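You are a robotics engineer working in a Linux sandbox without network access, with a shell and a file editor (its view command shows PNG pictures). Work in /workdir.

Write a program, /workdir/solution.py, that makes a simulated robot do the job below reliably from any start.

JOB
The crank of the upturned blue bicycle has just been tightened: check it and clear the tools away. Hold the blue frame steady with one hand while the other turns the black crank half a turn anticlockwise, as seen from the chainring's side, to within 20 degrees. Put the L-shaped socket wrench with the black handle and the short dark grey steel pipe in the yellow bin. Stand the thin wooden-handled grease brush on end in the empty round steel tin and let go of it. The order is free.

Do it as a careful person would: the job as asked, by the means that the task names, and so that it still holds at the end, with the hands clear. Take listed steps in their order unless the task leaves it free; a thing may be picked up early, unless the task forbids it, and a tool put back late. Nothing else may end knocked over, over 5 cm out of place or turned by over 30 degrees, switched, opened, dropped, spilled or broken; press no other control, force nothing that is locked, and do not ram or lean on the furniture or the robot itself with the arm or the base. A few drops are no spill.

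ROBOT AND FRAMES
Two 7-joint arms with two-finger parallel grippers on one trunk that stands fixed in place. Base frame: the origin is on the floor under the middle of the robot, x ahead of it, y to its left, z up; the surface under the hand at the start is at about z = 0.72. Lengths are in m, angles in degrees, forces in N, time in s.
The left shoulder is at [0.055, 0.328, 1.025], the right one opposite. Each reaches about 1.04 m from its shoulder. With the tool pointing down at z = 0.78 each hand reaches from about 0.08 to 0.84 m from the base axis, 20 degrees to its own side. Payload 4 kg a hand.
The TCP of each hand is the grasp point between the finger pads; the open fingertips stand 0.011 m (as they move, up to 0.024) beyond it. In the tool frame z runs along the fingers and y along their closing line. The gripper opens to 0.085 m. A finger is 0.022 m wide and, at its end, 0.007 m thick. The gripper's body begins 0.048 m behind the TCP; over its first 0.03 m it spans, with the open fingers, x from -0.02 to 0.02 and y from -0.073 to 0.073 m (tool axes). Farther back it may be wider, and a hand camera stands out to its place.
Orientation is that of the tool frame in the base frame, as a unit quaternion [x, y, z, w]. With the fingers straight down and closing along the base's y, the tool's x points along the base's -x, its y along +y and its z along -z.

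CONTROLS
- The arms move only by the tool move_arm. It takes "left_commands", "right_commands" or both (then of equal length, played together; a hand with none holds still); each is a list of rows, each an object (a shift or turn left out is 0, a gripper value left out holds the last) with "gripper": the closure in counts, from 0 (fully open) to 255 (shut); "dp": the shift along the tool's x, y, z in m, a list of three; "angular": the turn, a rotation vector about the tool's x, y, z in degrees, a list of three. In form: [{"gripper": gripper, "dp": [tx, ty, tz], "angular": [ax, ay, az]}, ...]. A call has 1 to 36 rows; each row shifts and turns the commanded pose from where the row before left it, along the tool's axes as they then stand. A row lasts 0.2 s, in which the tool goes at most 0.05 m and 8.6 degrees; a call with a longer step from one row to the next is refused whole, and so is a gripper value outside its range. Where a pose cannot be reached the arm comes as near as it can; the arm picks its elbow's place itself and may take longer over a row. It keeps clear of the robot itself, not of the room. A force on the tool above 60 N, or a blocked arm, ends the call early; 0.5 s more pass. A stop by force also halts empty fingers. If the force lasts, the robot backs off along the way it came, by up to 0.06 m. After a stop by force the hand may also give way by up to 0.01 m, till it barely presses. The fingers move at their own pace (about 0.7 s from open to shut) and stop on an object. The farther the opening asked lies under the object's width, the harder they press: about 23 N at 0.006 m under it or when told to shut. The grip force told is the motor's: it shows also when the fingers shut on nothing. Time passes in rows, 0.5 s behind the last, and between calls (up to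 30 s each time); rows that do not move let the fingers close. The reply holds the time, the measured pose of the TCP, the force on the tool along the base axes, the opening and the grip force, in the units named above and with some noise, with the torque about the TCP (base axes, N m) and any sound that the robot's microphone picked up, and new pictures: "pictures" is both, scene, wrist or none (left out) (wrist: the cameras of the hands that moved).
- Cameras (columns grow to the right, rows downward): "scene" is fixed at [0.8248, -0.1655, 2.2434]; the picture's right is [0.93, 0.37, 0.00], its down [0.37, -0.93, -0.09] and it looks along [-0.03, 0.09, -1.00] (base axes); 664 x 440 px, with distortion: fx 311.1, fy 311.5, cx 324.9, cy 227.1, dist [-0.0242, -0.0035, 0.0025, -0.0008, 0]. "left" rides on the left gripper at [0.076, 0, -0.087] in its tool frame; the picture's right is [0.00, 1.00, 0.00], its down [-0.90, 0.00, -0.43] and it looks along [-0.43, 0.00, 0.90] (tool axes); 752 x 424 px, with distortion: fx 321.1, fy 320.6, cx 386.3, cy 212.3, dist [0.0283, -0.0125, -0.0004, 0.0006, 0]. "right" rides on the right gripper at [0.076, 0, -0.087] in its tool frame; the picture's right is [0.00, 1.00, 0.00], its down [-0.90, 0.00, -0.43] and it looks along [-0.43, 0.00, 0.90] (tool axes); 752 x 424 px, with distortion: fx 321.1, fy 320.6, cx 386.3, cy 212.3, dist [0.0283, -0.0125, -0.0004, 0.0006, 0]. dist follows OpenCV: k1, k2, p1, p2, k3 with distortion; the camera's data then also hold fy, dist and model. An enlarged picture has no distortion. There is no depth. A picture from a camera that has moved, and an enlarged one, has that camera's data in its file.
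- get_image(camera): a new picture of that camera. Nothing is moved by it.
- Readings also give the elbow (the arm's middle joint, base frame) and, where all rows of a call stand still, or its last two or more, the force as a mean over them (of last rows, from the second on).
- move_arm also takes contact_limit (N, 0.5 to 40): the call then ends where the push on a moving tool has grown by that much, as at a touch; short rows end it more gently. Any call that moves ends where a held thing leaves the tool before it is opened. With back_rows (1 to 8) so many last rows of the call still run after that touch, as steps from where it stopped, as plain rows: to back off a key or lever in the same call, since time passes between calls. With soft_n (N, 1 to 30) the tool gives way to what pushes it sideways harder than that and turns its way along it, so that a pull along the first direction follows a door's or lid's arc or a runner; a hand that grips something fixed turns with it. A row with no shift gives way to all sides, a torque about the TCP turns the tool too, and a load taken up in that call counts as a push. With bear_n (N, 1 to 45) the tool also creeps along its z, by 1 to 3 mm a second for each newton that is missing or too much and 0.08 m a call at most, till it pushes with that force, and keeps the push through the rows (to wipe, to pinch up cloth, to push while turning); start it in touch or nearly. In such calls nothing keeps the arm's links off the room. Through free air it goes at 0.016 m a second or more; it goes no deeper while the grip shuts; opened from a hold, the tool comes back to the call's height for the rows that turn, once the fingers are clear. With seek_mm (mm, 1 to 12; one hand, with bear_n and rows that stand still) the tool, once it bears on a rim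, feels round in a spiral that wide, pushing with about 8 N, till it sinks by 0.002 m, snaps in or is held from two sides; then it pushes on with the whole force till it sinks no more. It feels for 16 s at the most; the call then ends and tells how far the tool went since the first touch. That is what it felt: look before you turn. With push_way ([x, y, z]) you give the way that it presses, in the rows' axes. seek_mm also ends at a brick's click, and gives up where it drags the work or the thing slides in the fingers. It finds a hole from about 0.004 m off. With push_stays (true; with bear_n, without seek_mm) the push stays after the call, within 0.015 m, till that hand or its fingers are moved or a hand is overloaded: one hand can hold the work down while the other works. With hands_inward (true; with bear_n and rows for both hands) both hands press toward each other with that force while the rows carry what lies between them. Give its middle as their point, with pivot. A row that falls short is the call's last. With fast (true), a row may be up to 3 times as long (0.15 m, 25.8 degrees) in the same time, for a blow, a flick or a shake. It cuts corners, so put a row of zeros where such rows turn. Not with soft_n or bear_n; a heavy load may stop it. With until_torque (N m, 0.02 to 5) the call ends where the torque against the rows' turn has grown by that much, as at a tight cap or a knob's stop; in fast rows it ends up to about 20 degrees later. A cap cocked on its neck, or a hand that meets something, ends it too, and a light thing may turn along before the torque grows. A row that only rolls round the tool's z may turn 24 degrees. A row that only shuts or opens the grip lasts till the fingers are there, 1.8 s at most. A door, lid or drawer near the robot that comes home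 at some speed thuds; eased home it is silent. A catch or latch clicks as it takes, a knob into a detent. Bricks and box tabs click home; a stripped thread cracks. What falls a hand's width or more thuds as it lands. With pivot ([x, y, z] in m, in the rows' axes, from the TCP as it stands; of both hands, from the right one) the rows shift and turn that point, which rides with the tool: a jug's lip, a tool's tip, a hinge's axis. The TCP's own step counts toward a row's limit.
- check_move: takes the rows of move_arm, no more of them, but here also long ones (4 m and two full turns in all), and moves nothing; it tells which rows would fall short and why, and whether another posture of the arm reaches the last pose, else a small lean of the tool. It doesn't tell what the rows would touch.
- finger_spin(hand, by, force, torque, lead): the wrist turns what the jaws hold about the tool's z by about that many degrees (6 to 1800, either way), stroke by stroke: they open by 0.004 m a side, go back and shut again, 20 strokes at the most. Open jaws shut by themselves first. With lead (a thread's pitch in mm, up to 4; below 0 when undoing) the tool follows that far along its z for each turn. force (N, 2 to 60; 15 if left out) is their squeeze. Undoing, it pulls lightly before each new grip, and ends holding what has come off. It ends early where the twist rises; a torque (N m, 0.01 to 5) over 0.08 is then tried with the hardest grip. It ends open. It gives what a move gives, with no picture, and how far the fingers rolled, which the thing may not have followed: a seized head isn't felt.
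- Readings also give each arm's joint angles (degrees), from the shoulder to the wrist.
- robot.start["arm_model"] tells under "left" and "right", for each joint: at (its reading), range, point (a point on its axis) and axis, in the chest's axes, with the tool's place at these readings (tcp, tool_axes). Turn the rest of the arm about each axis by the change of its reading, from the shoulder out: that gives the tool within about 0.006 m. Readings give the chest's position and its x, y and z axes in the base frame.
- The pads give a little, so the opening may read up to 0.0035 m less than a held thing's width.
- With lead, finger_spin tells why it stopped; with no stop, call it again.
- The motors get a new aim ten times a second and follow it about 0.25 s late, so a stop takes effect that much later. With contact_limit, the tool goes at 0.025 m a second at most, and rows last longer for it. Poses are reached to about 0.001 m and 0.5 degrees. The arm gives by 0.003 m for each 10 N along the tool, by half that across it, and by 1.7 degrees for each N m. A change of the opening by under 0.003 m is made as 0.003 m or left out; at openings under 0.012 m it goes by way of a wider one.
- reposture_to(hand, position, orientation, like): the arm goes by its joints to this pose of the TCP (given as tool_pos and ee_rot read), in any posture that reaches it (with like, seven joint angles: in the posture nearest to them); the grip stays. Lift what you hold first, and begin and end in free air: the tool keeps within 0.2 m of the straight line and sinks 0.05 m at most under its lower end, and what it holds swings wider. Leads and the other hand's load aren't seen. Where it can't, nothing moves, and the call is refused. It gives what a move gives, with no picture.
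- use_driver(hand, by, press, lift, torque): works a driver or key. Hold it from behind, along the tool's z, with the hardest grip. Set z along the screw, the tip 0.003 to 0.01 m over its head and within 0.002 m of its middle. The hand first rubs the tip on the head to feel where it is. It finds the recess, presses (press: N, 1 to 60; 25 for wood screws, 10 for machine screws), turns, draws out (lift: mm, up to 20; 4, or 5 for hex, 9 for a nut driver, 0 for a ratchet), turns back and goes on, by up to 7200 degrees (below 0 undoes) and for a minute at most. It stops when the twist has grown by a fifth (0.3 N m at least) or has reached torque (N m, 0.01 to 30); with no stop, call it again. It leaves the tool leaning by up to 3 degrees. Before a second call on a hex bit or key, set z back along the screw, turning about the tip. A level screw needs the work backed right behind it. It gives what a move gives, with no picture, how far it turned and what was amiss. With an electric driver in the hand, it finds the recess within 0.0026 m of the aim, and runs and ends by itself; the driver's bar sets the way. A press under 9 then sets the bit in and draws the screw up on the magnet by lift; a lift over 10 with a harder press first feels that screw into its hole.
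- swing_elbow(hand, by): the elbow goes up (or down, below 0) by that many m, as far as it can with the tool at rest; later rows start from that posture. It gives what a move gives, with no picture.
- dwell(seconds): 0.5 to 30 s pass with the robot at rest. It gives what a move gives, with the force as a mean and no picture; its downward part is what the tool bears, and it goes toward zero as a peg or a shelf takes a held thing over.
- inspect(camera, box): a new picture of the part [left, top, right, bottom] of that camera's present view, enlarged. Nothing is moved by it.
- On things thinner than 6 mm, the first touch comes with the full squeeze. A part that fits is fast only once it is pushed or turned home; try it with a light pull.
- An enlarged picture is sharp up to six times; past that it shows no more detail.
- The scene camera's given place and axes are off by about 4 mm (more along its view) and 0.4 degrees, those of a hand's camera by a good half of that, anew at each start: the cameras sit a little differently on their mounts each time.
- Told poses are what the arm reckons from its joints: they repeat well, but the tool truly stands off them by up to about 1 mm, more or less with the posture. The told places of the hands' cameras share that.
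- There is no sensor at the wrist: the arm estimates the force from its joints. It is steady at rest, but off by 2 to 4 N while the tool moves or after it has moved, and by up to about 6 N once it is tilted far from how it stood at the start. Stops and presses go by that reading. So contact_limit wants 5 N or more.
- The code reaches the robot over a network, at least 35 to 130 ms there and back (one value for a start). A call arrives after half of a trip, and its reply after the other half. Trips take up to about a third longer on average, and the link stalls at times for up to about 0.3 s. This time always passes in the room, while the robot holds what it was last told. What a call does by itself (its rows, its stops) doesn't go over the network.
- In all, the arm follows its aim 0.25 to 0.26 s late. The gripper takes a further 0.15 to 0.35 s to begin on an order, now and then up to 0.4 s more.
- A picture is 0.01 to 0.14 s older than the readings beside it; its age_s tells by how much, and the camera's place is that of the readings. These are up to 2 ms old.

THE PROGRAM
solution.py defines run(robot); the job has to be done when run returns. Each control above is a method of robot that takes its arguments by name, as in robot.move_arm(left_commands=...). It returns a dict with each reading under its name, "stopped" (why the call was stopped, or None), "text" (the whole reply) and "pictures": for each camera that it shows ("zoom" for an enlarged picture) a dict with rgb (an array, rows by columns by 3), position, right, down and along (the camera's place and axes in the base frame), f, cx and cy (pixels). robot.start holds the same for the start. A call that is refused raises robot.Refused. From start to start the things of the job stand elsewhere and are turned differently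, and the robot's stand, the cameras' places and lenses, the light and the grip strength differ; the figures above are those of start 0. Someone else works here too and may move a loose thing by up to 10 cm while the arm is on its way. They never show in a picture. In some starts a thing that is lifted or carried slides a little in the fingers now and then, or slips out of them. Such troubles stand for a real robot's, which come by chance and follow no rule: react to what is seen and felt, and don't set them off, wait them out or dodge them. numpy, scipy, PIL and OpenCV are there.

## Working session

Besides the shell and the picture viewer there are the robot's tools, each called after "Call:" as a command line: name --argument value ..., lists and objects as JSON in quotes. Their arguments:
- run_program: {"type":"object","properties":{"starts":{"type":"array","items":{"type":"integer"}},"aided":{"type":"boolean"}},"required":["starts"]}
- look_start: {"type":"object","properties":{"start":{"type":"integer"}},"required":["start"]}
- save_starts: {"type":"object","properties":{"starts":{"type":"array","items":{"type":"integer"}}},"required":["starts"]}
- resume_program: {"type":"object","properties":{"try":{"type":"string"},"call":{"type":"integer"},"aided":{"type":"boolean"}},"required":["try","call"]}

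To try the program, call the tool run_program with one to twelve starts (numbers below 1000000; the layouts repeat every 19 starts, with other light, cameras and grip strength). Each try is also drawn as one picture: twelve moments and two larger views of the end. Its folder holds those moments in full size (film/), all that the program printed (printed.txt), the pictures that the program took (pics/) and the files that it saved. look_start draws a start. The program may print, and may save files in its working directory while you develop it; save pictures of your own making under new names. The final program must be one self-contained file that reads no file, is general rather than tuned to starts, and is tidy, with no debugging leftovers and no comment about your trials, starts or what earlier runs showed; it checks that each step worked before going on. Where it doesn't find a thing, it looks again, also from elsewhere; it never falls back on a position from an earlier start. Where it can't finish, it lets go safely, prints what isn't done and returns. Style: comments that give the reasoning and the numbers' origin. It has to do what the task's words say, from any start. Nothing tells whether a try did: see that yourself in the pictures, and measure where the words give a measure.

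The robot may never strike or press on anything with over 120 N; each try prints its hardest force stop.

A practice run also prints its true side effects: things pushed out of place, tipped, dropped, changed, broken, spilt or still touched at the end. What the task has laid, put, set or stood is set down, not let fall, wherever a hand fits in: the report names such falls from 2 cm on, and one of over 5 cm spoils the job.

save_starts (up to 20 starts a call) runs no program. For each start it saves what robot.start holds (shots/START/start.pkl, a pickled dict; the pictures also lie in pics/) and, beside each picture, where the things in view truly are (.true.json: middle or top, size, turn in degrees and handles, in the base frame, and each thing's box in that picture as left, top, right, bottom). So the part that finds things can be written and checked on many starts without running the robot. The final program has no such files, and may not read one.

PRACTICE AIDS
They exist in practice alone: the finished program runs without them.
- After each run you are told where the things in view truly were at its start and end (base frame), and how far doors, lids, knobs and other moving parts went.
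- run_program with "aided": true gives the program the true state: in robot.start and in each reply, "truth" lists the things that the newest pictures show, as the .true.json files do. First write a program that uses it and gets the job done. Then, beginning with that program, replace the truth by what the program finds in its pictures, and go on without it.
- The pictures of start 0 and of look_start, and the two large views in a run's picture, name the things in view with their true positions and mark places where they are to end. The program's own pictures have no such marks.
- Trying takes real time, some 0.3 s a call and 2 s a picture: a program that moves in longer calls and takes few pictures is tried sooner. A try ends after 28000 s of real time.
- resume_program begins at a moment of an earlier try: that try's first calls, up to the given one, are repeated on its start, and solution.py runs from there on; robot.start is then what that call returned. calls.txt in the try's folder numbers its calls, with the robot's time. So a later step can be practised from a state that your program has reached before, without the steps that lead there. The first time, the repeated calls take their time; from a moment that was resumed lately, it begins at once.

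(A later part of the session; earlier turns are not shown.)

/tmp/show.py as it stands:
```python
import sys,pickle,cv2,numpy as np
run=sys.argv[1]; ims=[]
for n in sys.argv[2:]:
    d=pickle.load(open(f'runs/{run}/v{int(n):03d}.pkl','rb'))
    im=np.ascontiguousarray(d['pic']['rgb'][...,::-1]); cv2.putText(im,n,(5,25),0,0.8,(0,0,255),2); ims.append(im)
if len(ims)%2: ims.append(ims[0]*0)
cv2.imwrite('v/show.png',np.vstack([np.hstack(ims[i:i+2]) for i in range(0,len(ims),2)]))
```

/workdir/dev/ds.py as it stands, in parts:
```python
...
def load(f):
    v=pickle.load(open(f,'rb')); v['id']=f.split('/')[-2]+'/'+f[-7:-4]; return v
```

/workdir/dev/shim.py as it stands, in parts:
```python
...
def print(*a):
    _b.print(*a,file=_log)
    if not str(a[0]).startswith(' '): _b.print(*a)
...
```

View /workdir/runs/020_start88/film.png

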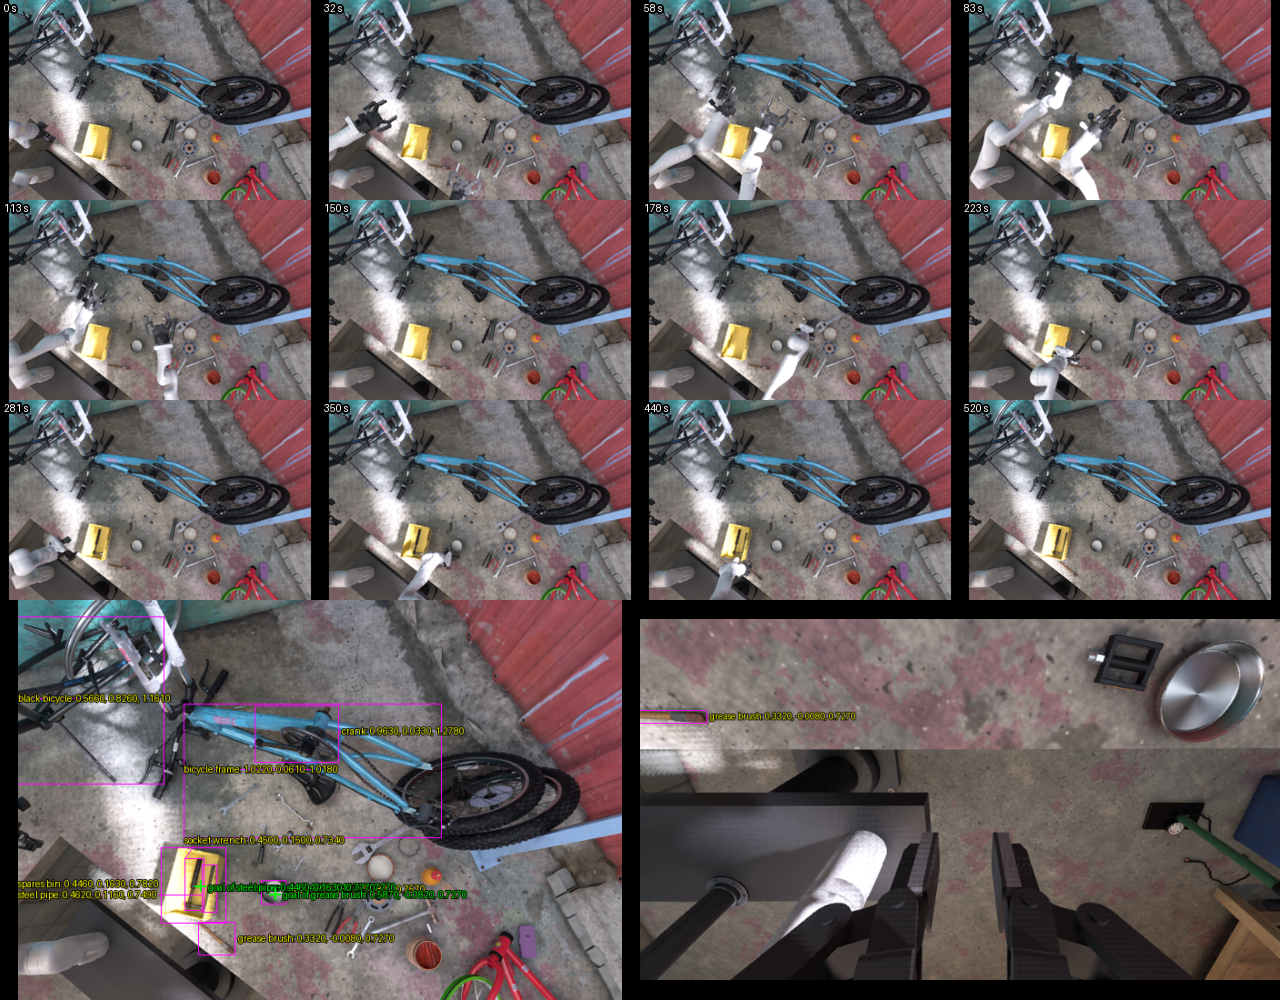

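```bash
cd /workdir && f(){ cut -c1-200 | sed 's/stopped in row/SIR/; s/the commanded pose.*//; s/ q [-0-9 ]* F/ F/'; }; grep -n "plan grease" runs/020_start67/log.txt; n=$(grep -n "left the fingers" runs/020_start67/log.txt | tail -1 | cut -d: -f1); sed -n "$((n-32)),\$p" runs/020_start67/log.txt | f
```

```text
221:  plan grease brush place_in_tin left 0.2 [[0.866, -0.0, 0.5], [0.03, 0.0, 0.042]]
267:  plan grease brush place_in_tin left 0.15 [[0.866, 0.0, 0.5], [0.03, 0.0, 0.042]]
296:  plan grease brush place_in_tin left 0.07 [[0.866, -0.0, 0.5], [0.03, 0.0, 0.042]]
323:  plan grease brush place_in_tin left 0.09 [[0.866, -0.0, 0.5], [0.03, 0.0, 0.042]]
   #217 t=478 move l n=4 [0.4138, -0.0423, 0.7872] F [0.2, 0.2, -0.7] o 0.0128 28.0 
  view 39 take<clear_away cpu 52
  hold grease brush -0.001 0.58 0.53
   #219 t=480 move l n=5 [0.3893, -0.0862, 0.9046] F [-0.4, 0.5, -0.2] o 0.0128 28.0 
   #220 t=481 move l n=1 [0.3891, -0.0863, 0.9295] F [-0.2, 0.4, -0.5] o 0.0128 27.9 
   #221 t=483 move l n=14 [0.3703, -0.2827, 0.9294] F [0.3, 0.7, -0.1] o 0.0 21.4 SIR 11 (left hand): the held thing left the tool; 
Looking again: the grease brush left the fingers.
   #222 t=484 move l n=1 [0.3701, -0.2826, 0.9455] F [-1.0, -0.5, -0.8] o 0.0 21.1 
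   #223 t=487 repo l n=0 [0.3498, 0.1336, 1.0421] F [0.2, -0.5, -0.7] o 0.0 20.6 
   #224 t=492 repo l n=0 [0.3298, 0.5503, 1.139] F [-1.1, -0.6, -0.7] o 0.0 20.9 
   #225 t=495 move r n=7 [0.3634, -0.2858, 1.1157] F [-0.5, -0.1, -0.9] o 0.0844 0.1 
  view 40 look_down<search cpu 52
  find grease brush | [0.4057, -0.2459] -7 0.67 1.00 | [0.4126, -0.2763] 1 0.12 1.00
  plan grease brush place_in_tin left 0.07 [[0.866, -0.0, 0.5], [0.03, 0.0, 0.042]]
   #227 t=499 move r n=7 [0.3303, -0.5488, 1.14] F [0.1, -1.7, 0.4] o 0.0844 0.1 
   #228 t=500 move l n=1 [0.33, 0.5499, 1.1391] F [-1.0, -0.1, -0.3] o 0.0248 0.2 
   #229 t=504 repo l n=0 [0.323, 0.2884, 1.0743] F [0.8, -0.4, 0.1] o 0.0248 0.0 
   #230 t=508 repo l n=0 [0.3164, 0.0278, 1.0103] F [-0.3, 0.8, 0.2] o 0.0248 0.1 
   #231 t=510 repo l n=0 [0.309, -0.2341, 0.9455] F [0.1, 0.8, 0.6] o 0.0248 0.0 
   #232 t=511 move l n=1 [0.3092, -0.2337, 0.9053] F [-0.7, 0.3, 1.2] o 0.0248 0.0 
  view 41 watch<take cpu 53
  find grease brush | [0.4046, -0.2445] -7 0.75 1.00 | [0.4047, -0.2446] -7 0.75 1.00
   #234 t=513 move l n=4 [0.3358, -0.2358, 0.7875] F [-0.8, 0.1, -0.6] o 0.0248 0.1 
  view 42 watch<take cpu 54
  find grease brush | [0.4063, -0.2446] -8 0.82 0.91 | [0.4063, -0.2446] -7 0.82 0.91
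   #236 t=514 move l n=1 [0.337, -0.2349, 0.7869] F [-0.2, 0.6, 0.1] o 0.0248 0.0 
   #237 t=516 move l n=2 cl [0.3592, -0.2376, 0.7475] F [-0.9, -0.6, 0.2] o 0.0248 0.1 
   #238 t=518 move l n=1 [0.3591, -0.2376, 0.7477] F [-0.9, -0.4, 0.2] o 0.0128 28.0 
   #239 t=519 move l n=4 [0.3592, -0.2375, 0.7884] F [0.8, -0.5, -0.5] o 0.0128 28.3 
  view 43 take<clear_away cpu 54
  hold grease brush 0.0 0.54 0.54
   #241 t=521 move l n=5 [0.3265, -0.2338, 0.8653] F [0.2, 1.1, -1.4] o 0.0 22.7 SIR 4 (left hand): the held thing left the tool; 
Looking again: the grease brush left the fingers.
   #242 t=522 move l n=2 [0.3264, -0.2335, 0.9053] F [0.5, 0.4, -0.2] o 0.0 22.6 
   #243 t=522 move l n=1 [0.3265, -0.2339, 0.9457] F [-0.5, 0.9, 0.2] o 0.0 22.2 
   #244 t=526 repo l n=0 [0.3282, 0.1575, 1.0431] F [-0.5, -0.9, 0.6] o 0.0 22.9 
   #245 t=531 repo l n=0 [0.33, 0.5491, 1.1398] F [-0.5, -1.2, 1.1] o 0.0 22.8 
   #246 t=535 repo r n=0 [0.3236, -0.246, 1.1167] F [0.5, 0.8, -0.9] o 0.0844 0.1 
  view 44 look_down<search cpu 54
  find grease brush | [0.3761, -0.2357] -12 0.68 1.00 | [0.3761, -0.2358] -12 0.68 1.00
  plan grease brush place_in_tin left 0.09 [[0.866, -0.0, 0.5], [0.03, 0.0, 0.042]]
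   #248 t=540 repo r n=0 [0.3304, -0.5501, 1.1402] F [0.2, -0.3, 0.2] o 0.0844 0.0 
   #249 t=541 move l n=1 [0.33, 0.5492, 1.1398] F [0.3, -0.1, -0.4] o 0.0248 0.0 
   #250 t=545 repo l n=0 [0.3135, 0.2937, 1.0749] F [0.0, -1.0, -0.1] o 0.0248 0.1 
   #251 t=548 repo l n=0 [0.2969, 0.0389, 1.0101] F [-1.0, 1.0, 0.2] o 0.0248 0.1 
   #252 t=550 repo l n=0 [0.2814, -0.2157, 0.9451] F [0.2, -0.4, -1.0] o 0.0248 0.1 
   #253 t=551 move l n=1 [0.2813, -0.2158, 0.906] F [-0.7, -0.2, -0.1] o 0.0248 0.0 
  view 45 watch<take cpu 56
  find grease brush | [0.3751, -0.2354] -11 0.77 1.00 | [0.3749, -0.2353] -12 0.76 1.00
   #255 t=553 move l n=4 [0.307, -0.221, 0.7866] F [-0.6, -0.7, -1.6] o 0.0248 0.1 
  view 46 watch<take cpu 56
  find grease brush | [0.3768, -0.236] -11 0.83 0.91 | [0.3768, -0.236] -11 0.83 0.91
   #257 t=555 move l n=1 [0.3088, -0.2214, 0.7872] F [-0.8, 0.9, -1.0] o 0.0248 0.1 
   #258 t=557 move l n=2 cl [0.331, -0.2262, 0.7481] F [0.5, 0.0, 0.1] o 0.0248 0.1 
   #259 t=558 move l n=1 [0.331, -0.2262, 0.7481] F [0.5, 0.0, 0.2] o 0.0124 28.1 
   #260 t=560 move l n=4 [0.331, -0.2267, 0.7887] F [0.3, 0.3, -0.3] o 0.0124 27.9 
  view 47 take<clear_away cpu 57
  hold grease brush 0.0 0.59 0.59
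   #262 t=562 move l n=5 [0.2816, -0.217, 0.9057] F [-0.1, 0.9, -0.1] o 0.0124 28.0 
   #263 t=563 move l n=1 [0.2816, -0.2168, 0.9305] F [0.0, 0.2, 0.0] o 0.0124 27.8 
   #264 t=565 move l n=8 [0.3606, -0.3792, 0.9301] F [-0.4, 0.8, 0.5] o 0.0124 27.5 
   #265 t=566 move l n=1 [0.3603, -0.3793, 0.9238] F [-0.1, 0.3, 0.4] o 0.0124 27.4 
  view 48 look_down<stand_in_tin cpu 57
  hold grease brush -0.005 0.56 0.35
  find steel tin | [0.436, -0.4225] 0 0.67 0.72 | [0.4361, -0.4225] 0 0.67 0.72
   #267 t=568 move l n=4 [0.351, -0.3574, 1.018] F [0.1, -0.2, -0.4] o 0.0124 27.9 
   #268 t=572 move l n=18 [0.4363, -0.4227, 1.0181] F [-0.8, -0.6, 0.6] o 0.0124 28.2 
   #269 t=573 move l n=2 [0.4364, -0.4224, 0.9599] F [-2.3, -0.6, 0.2] o 0.0124 28.0 
  view 49 carry<_c cpu 57
  hold grease brush -0.001 0.5 0.45
  carry 0.001 0.0
   #271 t=579 move l n=5 cl [0.4314, -0.4431, 0.856] F [-0.7, 0.5, 5.7] o 0.0124 27.3 
   #272 t=580 move l n=2 [0.4315, -0.4432, 0.856] F [-0.5, 0.5, 5.5] o 0.0124 27.5 
   #273 t=582 move l n=1 [0.4314, -0.4432, 0.8559] F [-0.2, -0.1, 0.3] o 0.0203 0.1 
   #274 t=583 move l n=1 [0.4314, -0.4431, 0.8561] F [-0.4, -0.2, 0.5] o 0.0491 0.1 
   #275 t=584 move l n=4 [0.4468, -0.3805, 0.8946] F [-1.8, 0.2, 0.4] o 0.0491 0.1 
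   #276 t=585 move l n=2 [0.4468, -0.3805, 0.8948] F [-1.3, 0.0, 0.7] o 0.0491 0.1 
   #277 t=586 move l n=1 [0.4477, -0.3815, 0.9003] F [-0.1, -1.3, 0.5] o 0.0491 0.1 
   #278 t=587 move l n=3 [0.4477, -0.3816, 1.0012] F [-2.0, -0.2, 0.5] o 0.0491 0.1 
   #279 t=590 repo l n=0 [0.4077, -0.0716, 1.0474] F [-0.3, -0.4, 0.6] o 0.0491 0.0 
   #280 t=593 repo l n=0 [0.369, 0.2397, 1.0934] F [-0.6, -0.8, 0.6] o 0.0491 0.0 
   #281 t=598 repo l n=0 [0.3299, 0.5494, 1.1401] F [-0.3, -0.8, 0.1] o 0.0491 0.0 
   #282 t=601 repo r n=0 [0.3859, -0.2569, 1.0666] F [-0.4, 0.2, 0.2] o 0.0844 0.1 
  view 50 look_down<<genexpr> cpu 57
  find steel tin | [0.435, -0.428] 4 0.47 1.00 | [0.435, -0.4279] 4 0.47 1.00
   #284 t=604 move r n=9 [0.3872, -0.5783, 1.0664] F [-1.2, 0.6, 0.3] o 0.0844 0.0 
  view 51 look_down<<genexpr> cpu 57
  find steel tin | [0.4328, -0.4285] 4 0.46 1.00 | [0.4328, -0.4285] 4 0.46 1.00
   #286 t=606 move r n=3 [0.33, -0.549, 1.1405] F [0.4, -1.6, 0.2] o 0.0844 0.1 
Each step is seen to be done.
```

```bash
cd /workdir && f(){ cut -c1-220 | sed 's/stopped in row/SIR/; s/the commanded pose.*//; s/ q [-0-9 ]* F/ F/'; }; grep "plan socket\|find socket\|Looking\| cl \|view" runs/020_start76/log.txt | sed -n 7,62p | f; echo; echo 81; grep "plan socket\|carry\|Looking\|hold\|find yellow" runs/020_start81/log.txt | head -50 | f
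```

```text
  view 5 read_crank<turn_crank cpu 5
  view 6 read_crank<turn_crank cpu 5
  view 7 look_down<search cpu 5
  find socket wrench | [0.1783, -0.1133] 86 0.40 0.75
  view 8 look_down<search cpu 9
  find socket wrench | [0.6296, -0.2804] 15 0.41 0.59
  view 9 look_down<search cpu 12
  find socket wrench | [0.7577, -0.1462] 11 0.52 1.00
  view 10 look_down<search cpu 14
  find socket wrench | [0.7617, -0.1434] 12 0.56 1.00
  view 11 look_down<search cpu 16
  view 12 look_down<search cpu 17
  view 13 look_down<search cpu 17
  view 14 look_down<search cpu 18
  view 15 look_down<search cpu 18
  plan socket wrench place_in_bin right 2.46 [[0.951, -0.0, 0.309], [-0.005, 0.0, 0.018]]
  view 16 watch<take cpu 21
  find socket wrench | [0.7578, -0.1466] 12 0.60 1.00 | [0.7577, -0.1466] 12 0.60 1.00
  view 17 watch<take cpu 22
  find socket wrench | [0.7579, -0.1465] 12 0.60 1.00 | [0.7579, -0.1465] 12 0.60 1.00
  view 18 watch<take cpu 23
  find socket wrench | [0.7569, -0.1471] 12 0.53 0.92 | [0.7582, -0.1466] 12 0.53 0.94
   #80 t=219 move r n=2 cl [0.7533, -0.1457, 0.7611] F [-1.1, -0.6, -0.7] o 0.0319 0.4 SIR 2 (right hand): the force on the tool changed by as much as was asked; 
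Looking again: the fingers met something beside the socket wrench.
  view 19 look_down<search cpu 24
  find socket wrench | [0.7581, -0.1454] 12 0.59 1.00 | [0.7598, -0.1544] 12 0.61 1.00
  plan socket wrench place_in_bin right 2.81 [[0.951, -0.0, 0.309], [-0.005, 0.003, 0.018]]
  view 20 watch<take cpu 28
  find socket wrench | [0.7603, -0.1553] 12 0.61 1.00 | [0.7581, -0.1462] 12 0.61 1.00
  view 21 watch<take cpu 29
  find socket wrench | [0.758, -0.1462] 12 0.61 1.00 | [0.7581, -0.1462] 12 0.62 1.00
  view 22 watch<take cpu 30
  find socket wrench | [0.7568, -0.1462] 12 0.49 0.94 | [0.757, -0.1462] 12 0.49 0.95
   #95 t=244 move r n=2 cl [0.7504, -0.1422, 0.7635] F [0.9, -1.0, 1.5] o 0.0329 0.8 SIR 2 (right hand): the force on the tool changed by as much as was asked; 
Looking again: the fingers met something beside the socket wrench.
  view 23 look_down<search cpu 31
  find socket wrench | [0.7583, -0.1453] 12 0.59 1.00 | [0.7583, -0.1455] 12 0.59 1.00
  plan socket wrench place_in_bin right 2.46 [[0.951, -0.0, 0.309], [-0.005, -0.0, 0.018]]
  view 24 watch<take cpu 35
  find socket wrench | [0.7581, -0.1466] 12 0.61 1.00 | [0.7582, -0.1465] 12 0.61 1.00
  view 25 watch<take cpu 36
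  find socket wrench | [0.757, -0.1467] 12 0.52 0.92 | [0.7569, -0.1468] 12 0.52 0.92
   #108 t=266 move r n=2 cl [0.7504, -0.1453, 0.7618] F [0.7, 0.0, 0.3] o 0.0319 0.5 SIR 2 (right hand): the force on the tool changed by as much as was asked; 
Looking again: the fingers met something beside the socket wrench.
  view 26 look_down<search cpu 37
  find socket wrench | [0.758, -0.1452] 12 0.58 1.00 | [0.7598, -0.1544] 12 0.61 1.00
  plan socket wrench place_in_bin right 2.8 [[0.951, -0.0, 0.309], [-0.005, 0.003, 0.018]]
  view 27 watch<take cpu 41
  find socket wrench | [0.7599, -0.1549] 12 0.61 1.00 | [0.7601, -0.1548] 12 0.61 1.00
  view 28 watch<take cpu 42
  find socket wrench | [0.7601, -0.1555] 12 0.55 0.92 | [0.7601, -0.1554] 12 0.56 0.92
   #122 t=289 move r n=2 cl [0.7586, -0.1511, 0.7493] F [0.6, 0.9, -1.2] o 0.0319 0.1 
  view 29 take<clear_away cpu 43
  view 30 carry<_c cpu 43
Looking again: injected.
   #138 t=314 move r n=2 cl [0.3852, 0.0731, 0.7501] F [-1.6, -0.4, 1.0] o 0.0209 30.5 

81
  find yellow bin | [0.3462, 0.3698] 25 0.73 0.92
  plan socket wrench place_in_bin right 3.86 [[0.899, -0.0, 0.438], [-0.005, 0.003, 0.019]]
  hold socket wrench 0.0 0.83 0.83
  view 13 carry<_c cpu 17
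  hold socket wrench -0.001 0.83 0.76
  find yellow bin | [0.3519, 0.3738] 25 0.78 0.36 | [0.3511, 0.3735] 25 0.77 0.36
  carry 0.007 0.4
  view 14 carry<_c cpu 18
  hold socket wrench 0.002 0.86 0.69
  find yellow bin | [0.3327, 0.3657] 25 0.64 0.44 | [0.3506, 0.374] 25 0.73 0.36
  carry 0.0023 0.4
Looking again: injected.
  plan socket wrench place_in_bin left 2.35 [[0.985, -0.0, 0.174], [-0.005, 0.0, 0.017]]
  hold socket wrench 0.001 0.62 0.59
  view 19 carry<_c cpu 29
  hold socket wrench 0.001 0.61 0.51
  find yellow bin | [0.2612, 0.3297] 25 0.66 0.42 | [0.3536, 0.3735] 25 0.63 0.37
  carry 0.0039 0.2
  view 20 carry<_c cpu 29
  hold socket wrench 0.0 0.61 0.61
  find yellow bin | [0.2997, 0.3478] 25 0.71 0.36 | [0.3576, 0.3751] 26 0.62 0.37
  carry 0.0042 0.3
  view 21 carry<_c cpu 30
  hold socket wrench 0.0 0.61 0.61
  find yellow bin | [0.2759, 0.3361] 25 0.67 0.43 | [0.3637, 0.3767] 25 0.62 0.39
  carry 0.0065 0.7
  view 22 carry<_c cpu 31
  hold socket wrench 0.0 0.6 0.6
  find yellow bin | [0.2798, 0.3378] 25 0.70 0.44 | [0.368, 0.3785] 25 0.63 0.36
  carry 0.0046 0.0
  view 23 carry<_c cpu 32
  hold socket wrench 0.0 0.59 0.59
  find yellow bin | [0.2836, 0.3399] 25 0.68 0.44 | [0.3714, 0.3803] 25 0.62 0.37
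  carry 0.0039 0.1
Looking again: the socket wrench does not stay lined up with the yellow bin.
  plan socket wrench place_in_bin right 2.26 [[-0.985, 0.0, -0.174], [0.005, 0.0, 0.019]]
  hold socket wrench 0.0 0.47 0.47
  view 28 carry<_c cpu 42
  hold socket wrench 0.0 0.42 0.42
  find yellow bin | [0.3526, 0.3756] 24 0.75 0.54 | [0.3663, 0.3818] 24 0.56 0.51
  carry 0.0053 0.2
  view 29 carry<_c cpu 43
  hold socket wrench 0.0 0.42 0.42
  find yellow bin | [0.347, 0.3728] 25 0.72 0.52 | [0.3617, 0.3796] 24 0.62 0.50
  carry 0.0051 0.0
  view 30 carry<_c cpu 44
  hold socket wrench -0.001 0.43 0.4
  find yellow bin | [0.3473, 0.3728] 24 0.73 0.53 | [0.3529, 0.3752] 25 0.76 0.52
  carry 0.0108 0.1
  view 31 carry<_c cpu 45
```

```bash
cd /workdir && python3 /tmp/show.py 020_start67 47 48 49 50 && cp v/show.png v/show1.png && python3 /tmp/show.py 020_start76 17 18 27 28 && cp v/show.png v/show2.png
```

```text
(no output)
```

View /workdir/v/show1.png

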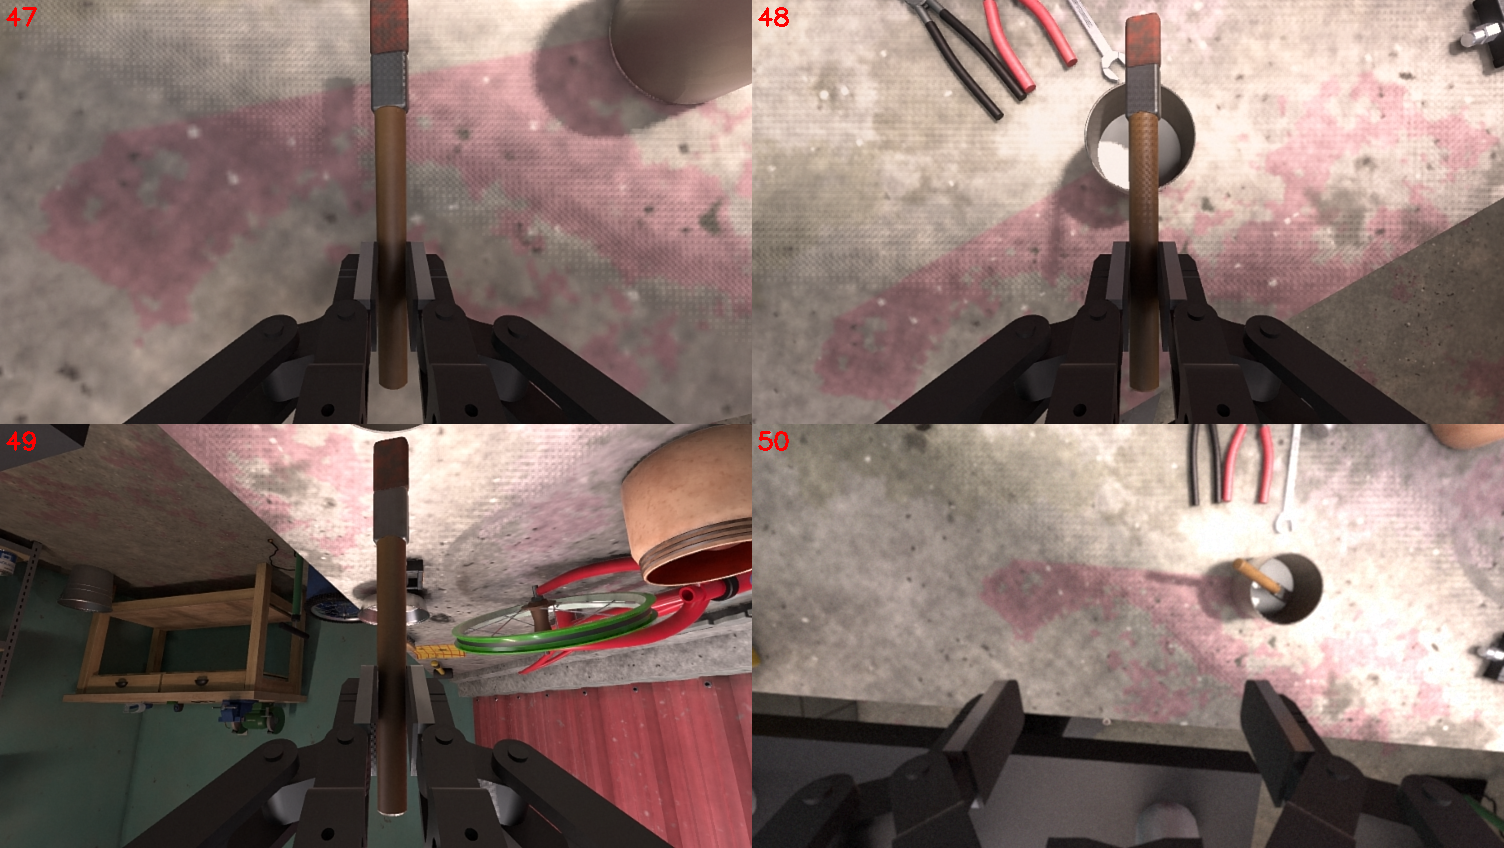

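View /workdir/v/show2.png

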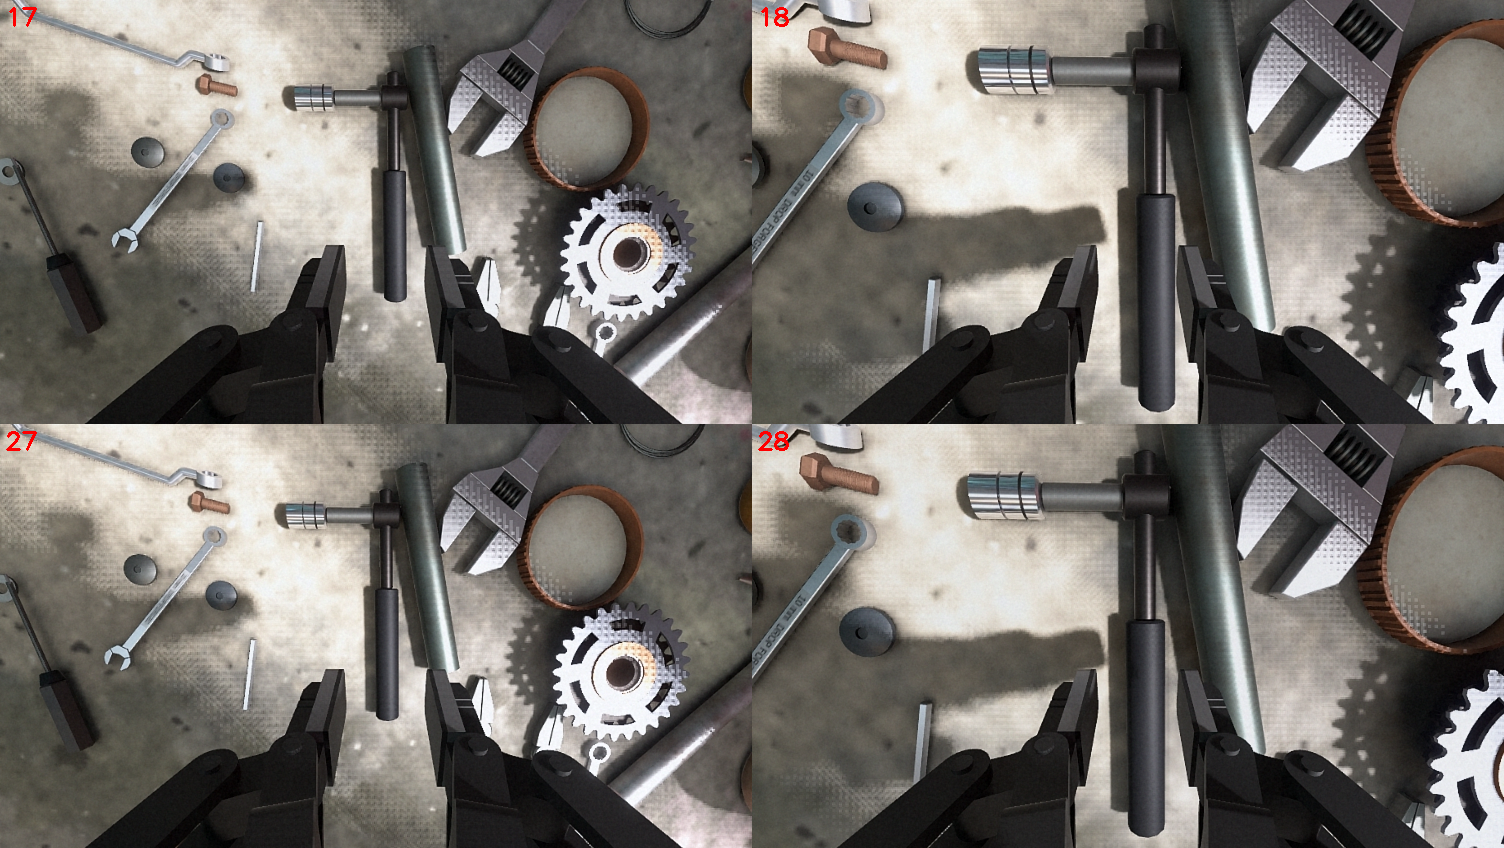

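```bash
cd /workdir && python3 /tmp/show.py 020_start81 13 19 22 28; cat dev/ds.py dev/ev.py dev/e12.py dev/e12r.py
```

```text
import glob,pickle,numpy as np,re
def files(pat='*'):
    fs=sorted(glob.glob('/workdir/runs/00[78]_start*/v*.pkl')+glob.glob('/workdir/runs/0[1-9][0-9]_start*/v*.pkl'))
    return [f for f in fs if re.search(pat,f)] if pat!='*' else fs
def load(f):
    v=pickle.load(open(f,'rb')); v['id']=f.split('/')[-2]+'/'+f[-7:-4]; return v
import sys,time,pickle
exec(''.join(open('/workdir/dev/'+f).read() for f in ('p0_head.py','p1_shapes.py','p3_eyes.py')))
import ds
from dv import save
cv2.setNumThreads(1)
NAMES={WRENCH:'socket wrench',PIPE:'steel pipe',BRUSH:'grease brush',BIN:'spares bin',TIN:'open tin'}
BY={v:k for k,v in NAMES.items()}
def true_pose(thing,v):
    t=v['truth'].get(NAMES[thing])
    if not t: return None
    def P(z): return shift(*t['centre'][:2],z)@turn(Z,t['yaw'])
    if isinstance(thing,Tool) and t['foot_top_z'][1]>0.7205+2*thing.radius+0.002: return 'up'
    if thing is WRENCH: return P(FLOOR+WRENCH.radius)@turn(Z,180)@shift(0,-0.0345)
    if thing is PIPE: return P(FLOOR+PIPE.radius)
    if thing is BRUSH: return P(FLOOR+0.0065)
    if thing==BIN: return P(FLOOR)@turn(Z,-90)
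    return shift(*t['centre'][:2],FLOOR)
def mkview(v,held=True,offset=np.zeros(3)):
    w=View(v['pic'],v['hand'][:3,:3]@offset); w.cover_hand(v['hand'],v['opening'])
    if v['held'] and held: w.cover_tool(BY[v['held']],v['hand']@v['hold'])
    return w
def err(thing,T,P):
    d=inverse(T)@P; a=wrapped(heading(d))
    if thing is PIPE: a=(a+90)%180-90
    return d[0,3]*1000,d[1,3]*1000,a
def draw(w,sketch,P,im=None,col=(0,255,0)):
    if im is None: im=(w.picture['rgb']*(0.5+0.5*w.free[...,None])).astype(np.uint8)
    u=w.project(sketch.spots(P[None],w.eye))[0,::2]
    for (x,y),k in zip(u,sketch.kinds):
        if k[0] and abs(x)<2000 and abs(y)<2000: cv2.circle(im,(int(round(x)),int(round(y))),1,col,-1)
    return im
OFFS=pickle.load(open('/workdir/dev/offs.pkl','rb'))
def off(v): return OFFS[int(v['id'].split('start')[1].split('/')[0]),v['side']]
def cview(v,held=True): return mkview(v,held,off(v))
def pmap(f,xs):
    import multiprocessing as mp
    with mp.Pool(2) as p: return p.map(f,xs,chunksize=4)
def true_bike(v):
    for n in (3,4,1,2,6):
        u=ds.load('/workdir/runs/'+v['id'][:-3]+'v%03d.pkl'%n)
        if 'crank' in u['truth']: return shift(*u['truth']['crank']['pivot'])@turn(Z,-80)
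def true_angle(v): return 26+v['truth']['crank']['now']
SKETCHES={k:v[0] for k,v in LOOKS.items()}
def sc_of(m,sh): return (m-UNSEEN*(1-sh))/max(sh,0.01)
from ev import *
def one(f):
    v=ds.load(f); out=[]; tag=v['tag']
    if not (tag.startswith('look_down') or tag.startswith('watch')): return out
    w=cview(v); rng=np.random.default_rng(0)
    for th in [t for t in NAMES if len(sys.argv)<3 or sys.argv[2] in str(t)]:
        T=true_pose(th,v); sk=SKETCHES[th]; isT=isinstance(T,np.ndarray)
        vis=w.match(sk,T[None])[1][0] if isT and unit(w.eye-T[:3,3])[2]>0.65 else 0
        if tag.startswith('watch'):
            if tag=='watch<carry' and not(th==BIN and v['held']!='grease brush'): continue
            if tag=='watch<take' and not (isinstance(th,Tool) and isT and np.linalg.norm((T-v['hand'])[:2,3])<0.12): continue
        near=T@shift(*rng.normal(0,0.003,2))@turn(Z,rng.normal(0,1.5)) if isT and vis>0.2 else None
        t0=time.process_time(); find.dbg=[]; find(th,w,near); C=find.dbg[::-1]; t0=time.process_time()-t0
        t=v['truth'].get(NAMES[th])
        for kind,(P,m,sh) in zip(('all','near'),C):
            if isT:
                e=err(th,T,P); ok=np.hypot(e[0],e[1])<12 and (abs(e[2])<6 or th==TIN) and P[2,2]>0
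            else:
                e=(0,0,0); ok=None if t and np.linalg.norm(P[:2,3]-t['centre'][:2])<0.06 else False
            out.append((str(th),tag,v['id'],sc_of(m,sh),sh,vis,ok,e,P,kind,v['hand'][2,3],t0))
    return out
if __name__=='__main__':
    R=sum(pmap(one,ds.files(*sys.argv[1:2])),[]); pickle.dump(R,open('/tmp/e12.pkl','wb')); pickle.dump([r for r in R if r[9]=='all'],open('/tmp/e8.pkl','wb'))
import pickle,numpy as np,collections
R=pickle.load(open('/tmp/e12.pkl','rb'))
f=lambda x:round(float(x),2)
for th in sorted({r[0] for r in R}):
    rs=[r for r in R if r[0]==th and r[9]=='all' and r[1].startswith('look_down')]; need=0.8 if 'bin' in th else 0.93
    inbin=lambda r: r[1]=='look_down<clear_away' 
    T=sorted([r for r in rs if r[6] and r[4]>=need and not inbin(r)],key=lambda r:r[3]); F=sorted([r for r in rs if r[6] is not None and not r[6] and r[4]>=need],key=lambda r:-r[3])
    M=[r for r in rs if r[5]>0.97 and not r[6] and not inbin(r)]
    print(th,'t',f(np.mean([r[11] for r in rs])),'true',len(T),np.percentile([r[3] for r in T],[5,50]).round(2),[(r[2][3:],f(r[3])) for r in T[:4]])
    print('   false',[(r[2][3:],f(r[3]),f(r[4]),r[8][:2,3].round(2).tolist()) for r in F[:6]])
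    print('   missed',[(r[2][3:],f(r[3]),np.round(r[7]).tolist()) for r in M[:6]],len(M))
    G=collections.defaultdict(list)
    for r in R:
        if r[0]==th and (r[1].startswith('watch') or inbin(r) and r[5]>0.5): G[r[1],r[10]>0.85,r[9]].append(r)
    for k,g in sorted(G.items()):
        e=np.array([r[7] for r in g]); o=sorted(g,key=lambda r:r[3])
        print('  ',k,len(g),'ok',sum(bool(r[6]) for r in g),'sc',np.percentile([r[3] for r in g],[0,5,50]).round(2),'sh',np.percentile([r[4] for r in g],[0,5,50]).round(2),'e95',np.percentile(np.abs(e),95,axis=0).round(1),'max',np.abs(e).max(0).round(1),[r[2][3:] for r in o[:2]])
```

View /workdir/v/show.png

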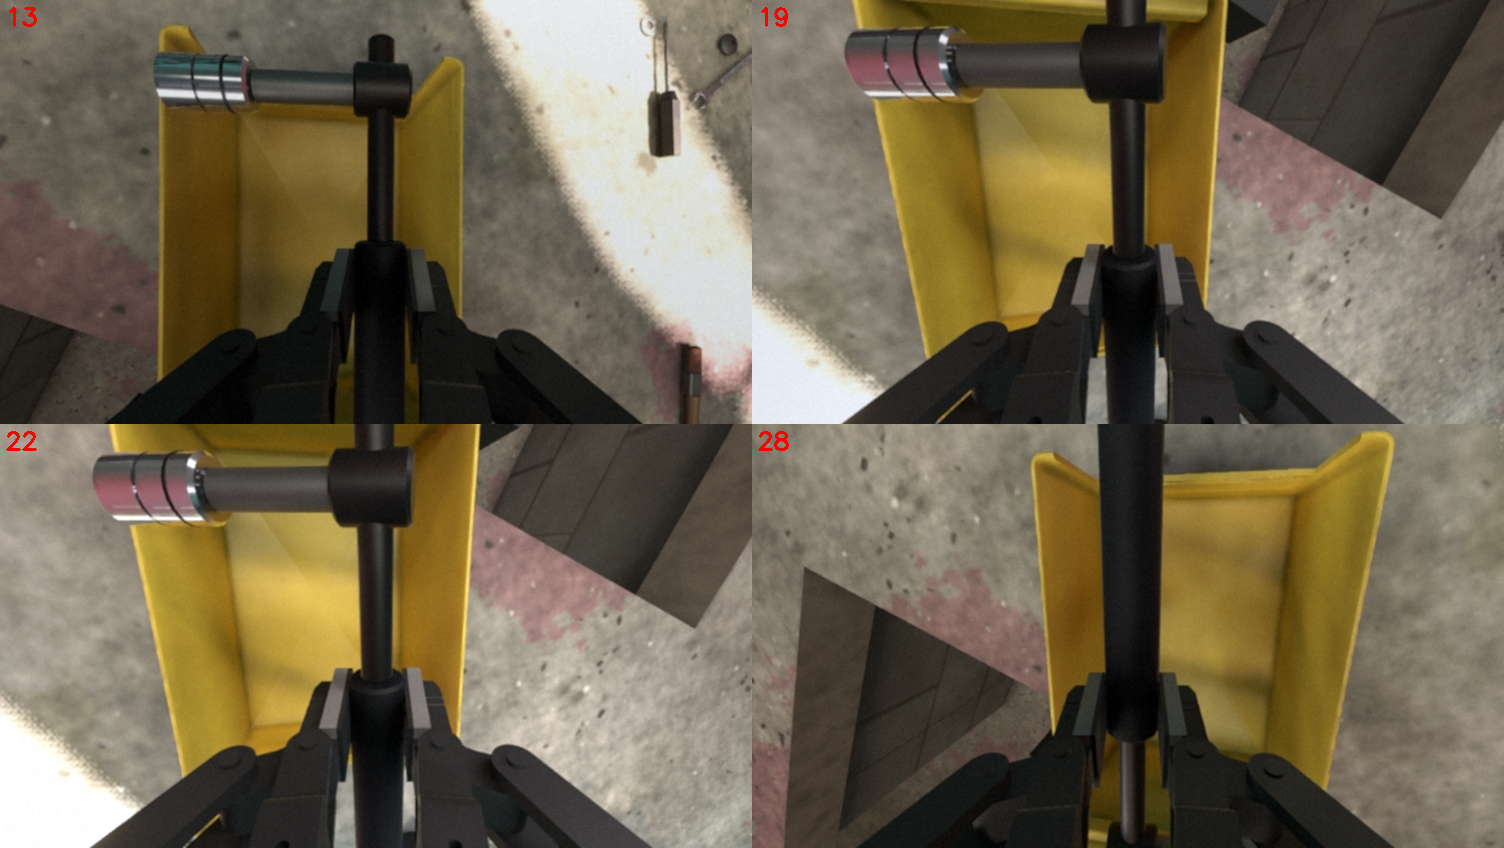

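```bash
cd /workdir/dev && ls ../shots/0 ../shots/0/pics 2>/dev/null | head -20; ls ../runs | cut -d_ -f1 | uniq -c | tr '\n' ' '; python3 - <<'E'
import json,glob
f=glob.glob('/workdir/shots/0/**/*scene*.true.json',recursive=True)[0]
d=json.load(open(f)); print(type(d)); 
for t in (d if isinstance(d,list) else d.get('things',d)): print(t)
E
```

```text
../shots/0:
pics
start.pkl

../shots/0/pics:
000_left.json
000_left.png
000_left.true.json
000_right.json
000_right.png
000_right.true.json
000_scene.json
000_scene.png
000_scene.true.json
      1 002       1 003       1 004       1 005       1 006       3 007       8 008       1 009       8 010      12 015       2 016       9 017       8 018       8 019       5 020 <class 'dict'>
{'name': 'bicycle frame', 'centre': [0.969, 0.11, 1.018], 'size': [0.9, 0.258, 0.596], 'yaw': -90.0, 'tilt': 0, 'foot_top_z': [0.72, 1.316], 'box': [337, 99, 414, 319]}
{'name': 'crank', 'centre': [0.914, 0.061, 1.289], 'handles': [[0.901, -0.022, 1.327]], 'moves': 'turns', 'axis': [-0.98, -0.17, 0.0], 'pivot': [0.96, 0.08, 1.283], 'now': -0.5, 'shut_open': [0.0, 360.0], 'box': [365, 171, 420, 242]}
{'name': 'socket wrench', 'centre': [0.753, -0.122, 0.73], 'size': [0.195, 0.021, 0.09], 'yaw': -168.0, 'tilt': 90, 'foot_top_z': [0.72, 0.741], 'box': [298, 237, 338, 257]}
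{'name': 'spares bin', 'centre': [0.363, 0.399, 0.782], 'size': [0.15, 0.235, 0.125], 'yaw': -156.0, 'tilt': 0, 'foot_top_z': [0.72, 0.845], 'handles': [[0.316, 0.503, 0.785]], 'box': [266, 86, 302, 144]}
{'name': 'steel pipe', 'centre': [0.797, -0.184, 0.732], 'size': [0.17, 0.025, 0.025], 'yaw': -157.0, 'tilt': 0, 'foot_top_z': [0.72, 0.745], 'box': [305, 257, 340, 263]}
{'name': 'grease brush', 'centre': [0.515, -0.037, 0.727], 'size': [0.167, 0.017, 0.014], 'yaw': 100.0, 'tilt': 0, 'foot_top_z': [0.719, 0.734], 'box': [276, 194, 286, 227]}
{'name': 'open tin', 'centre': [0.406, -0.388, 0.757], 'size': [0.084, 0.084, 0.075], 'yaw': 108.0, 'tilt': 0, 'foot_top_z': [0.72, 0.795], 'box': [219, 260, 242, 279]}
```

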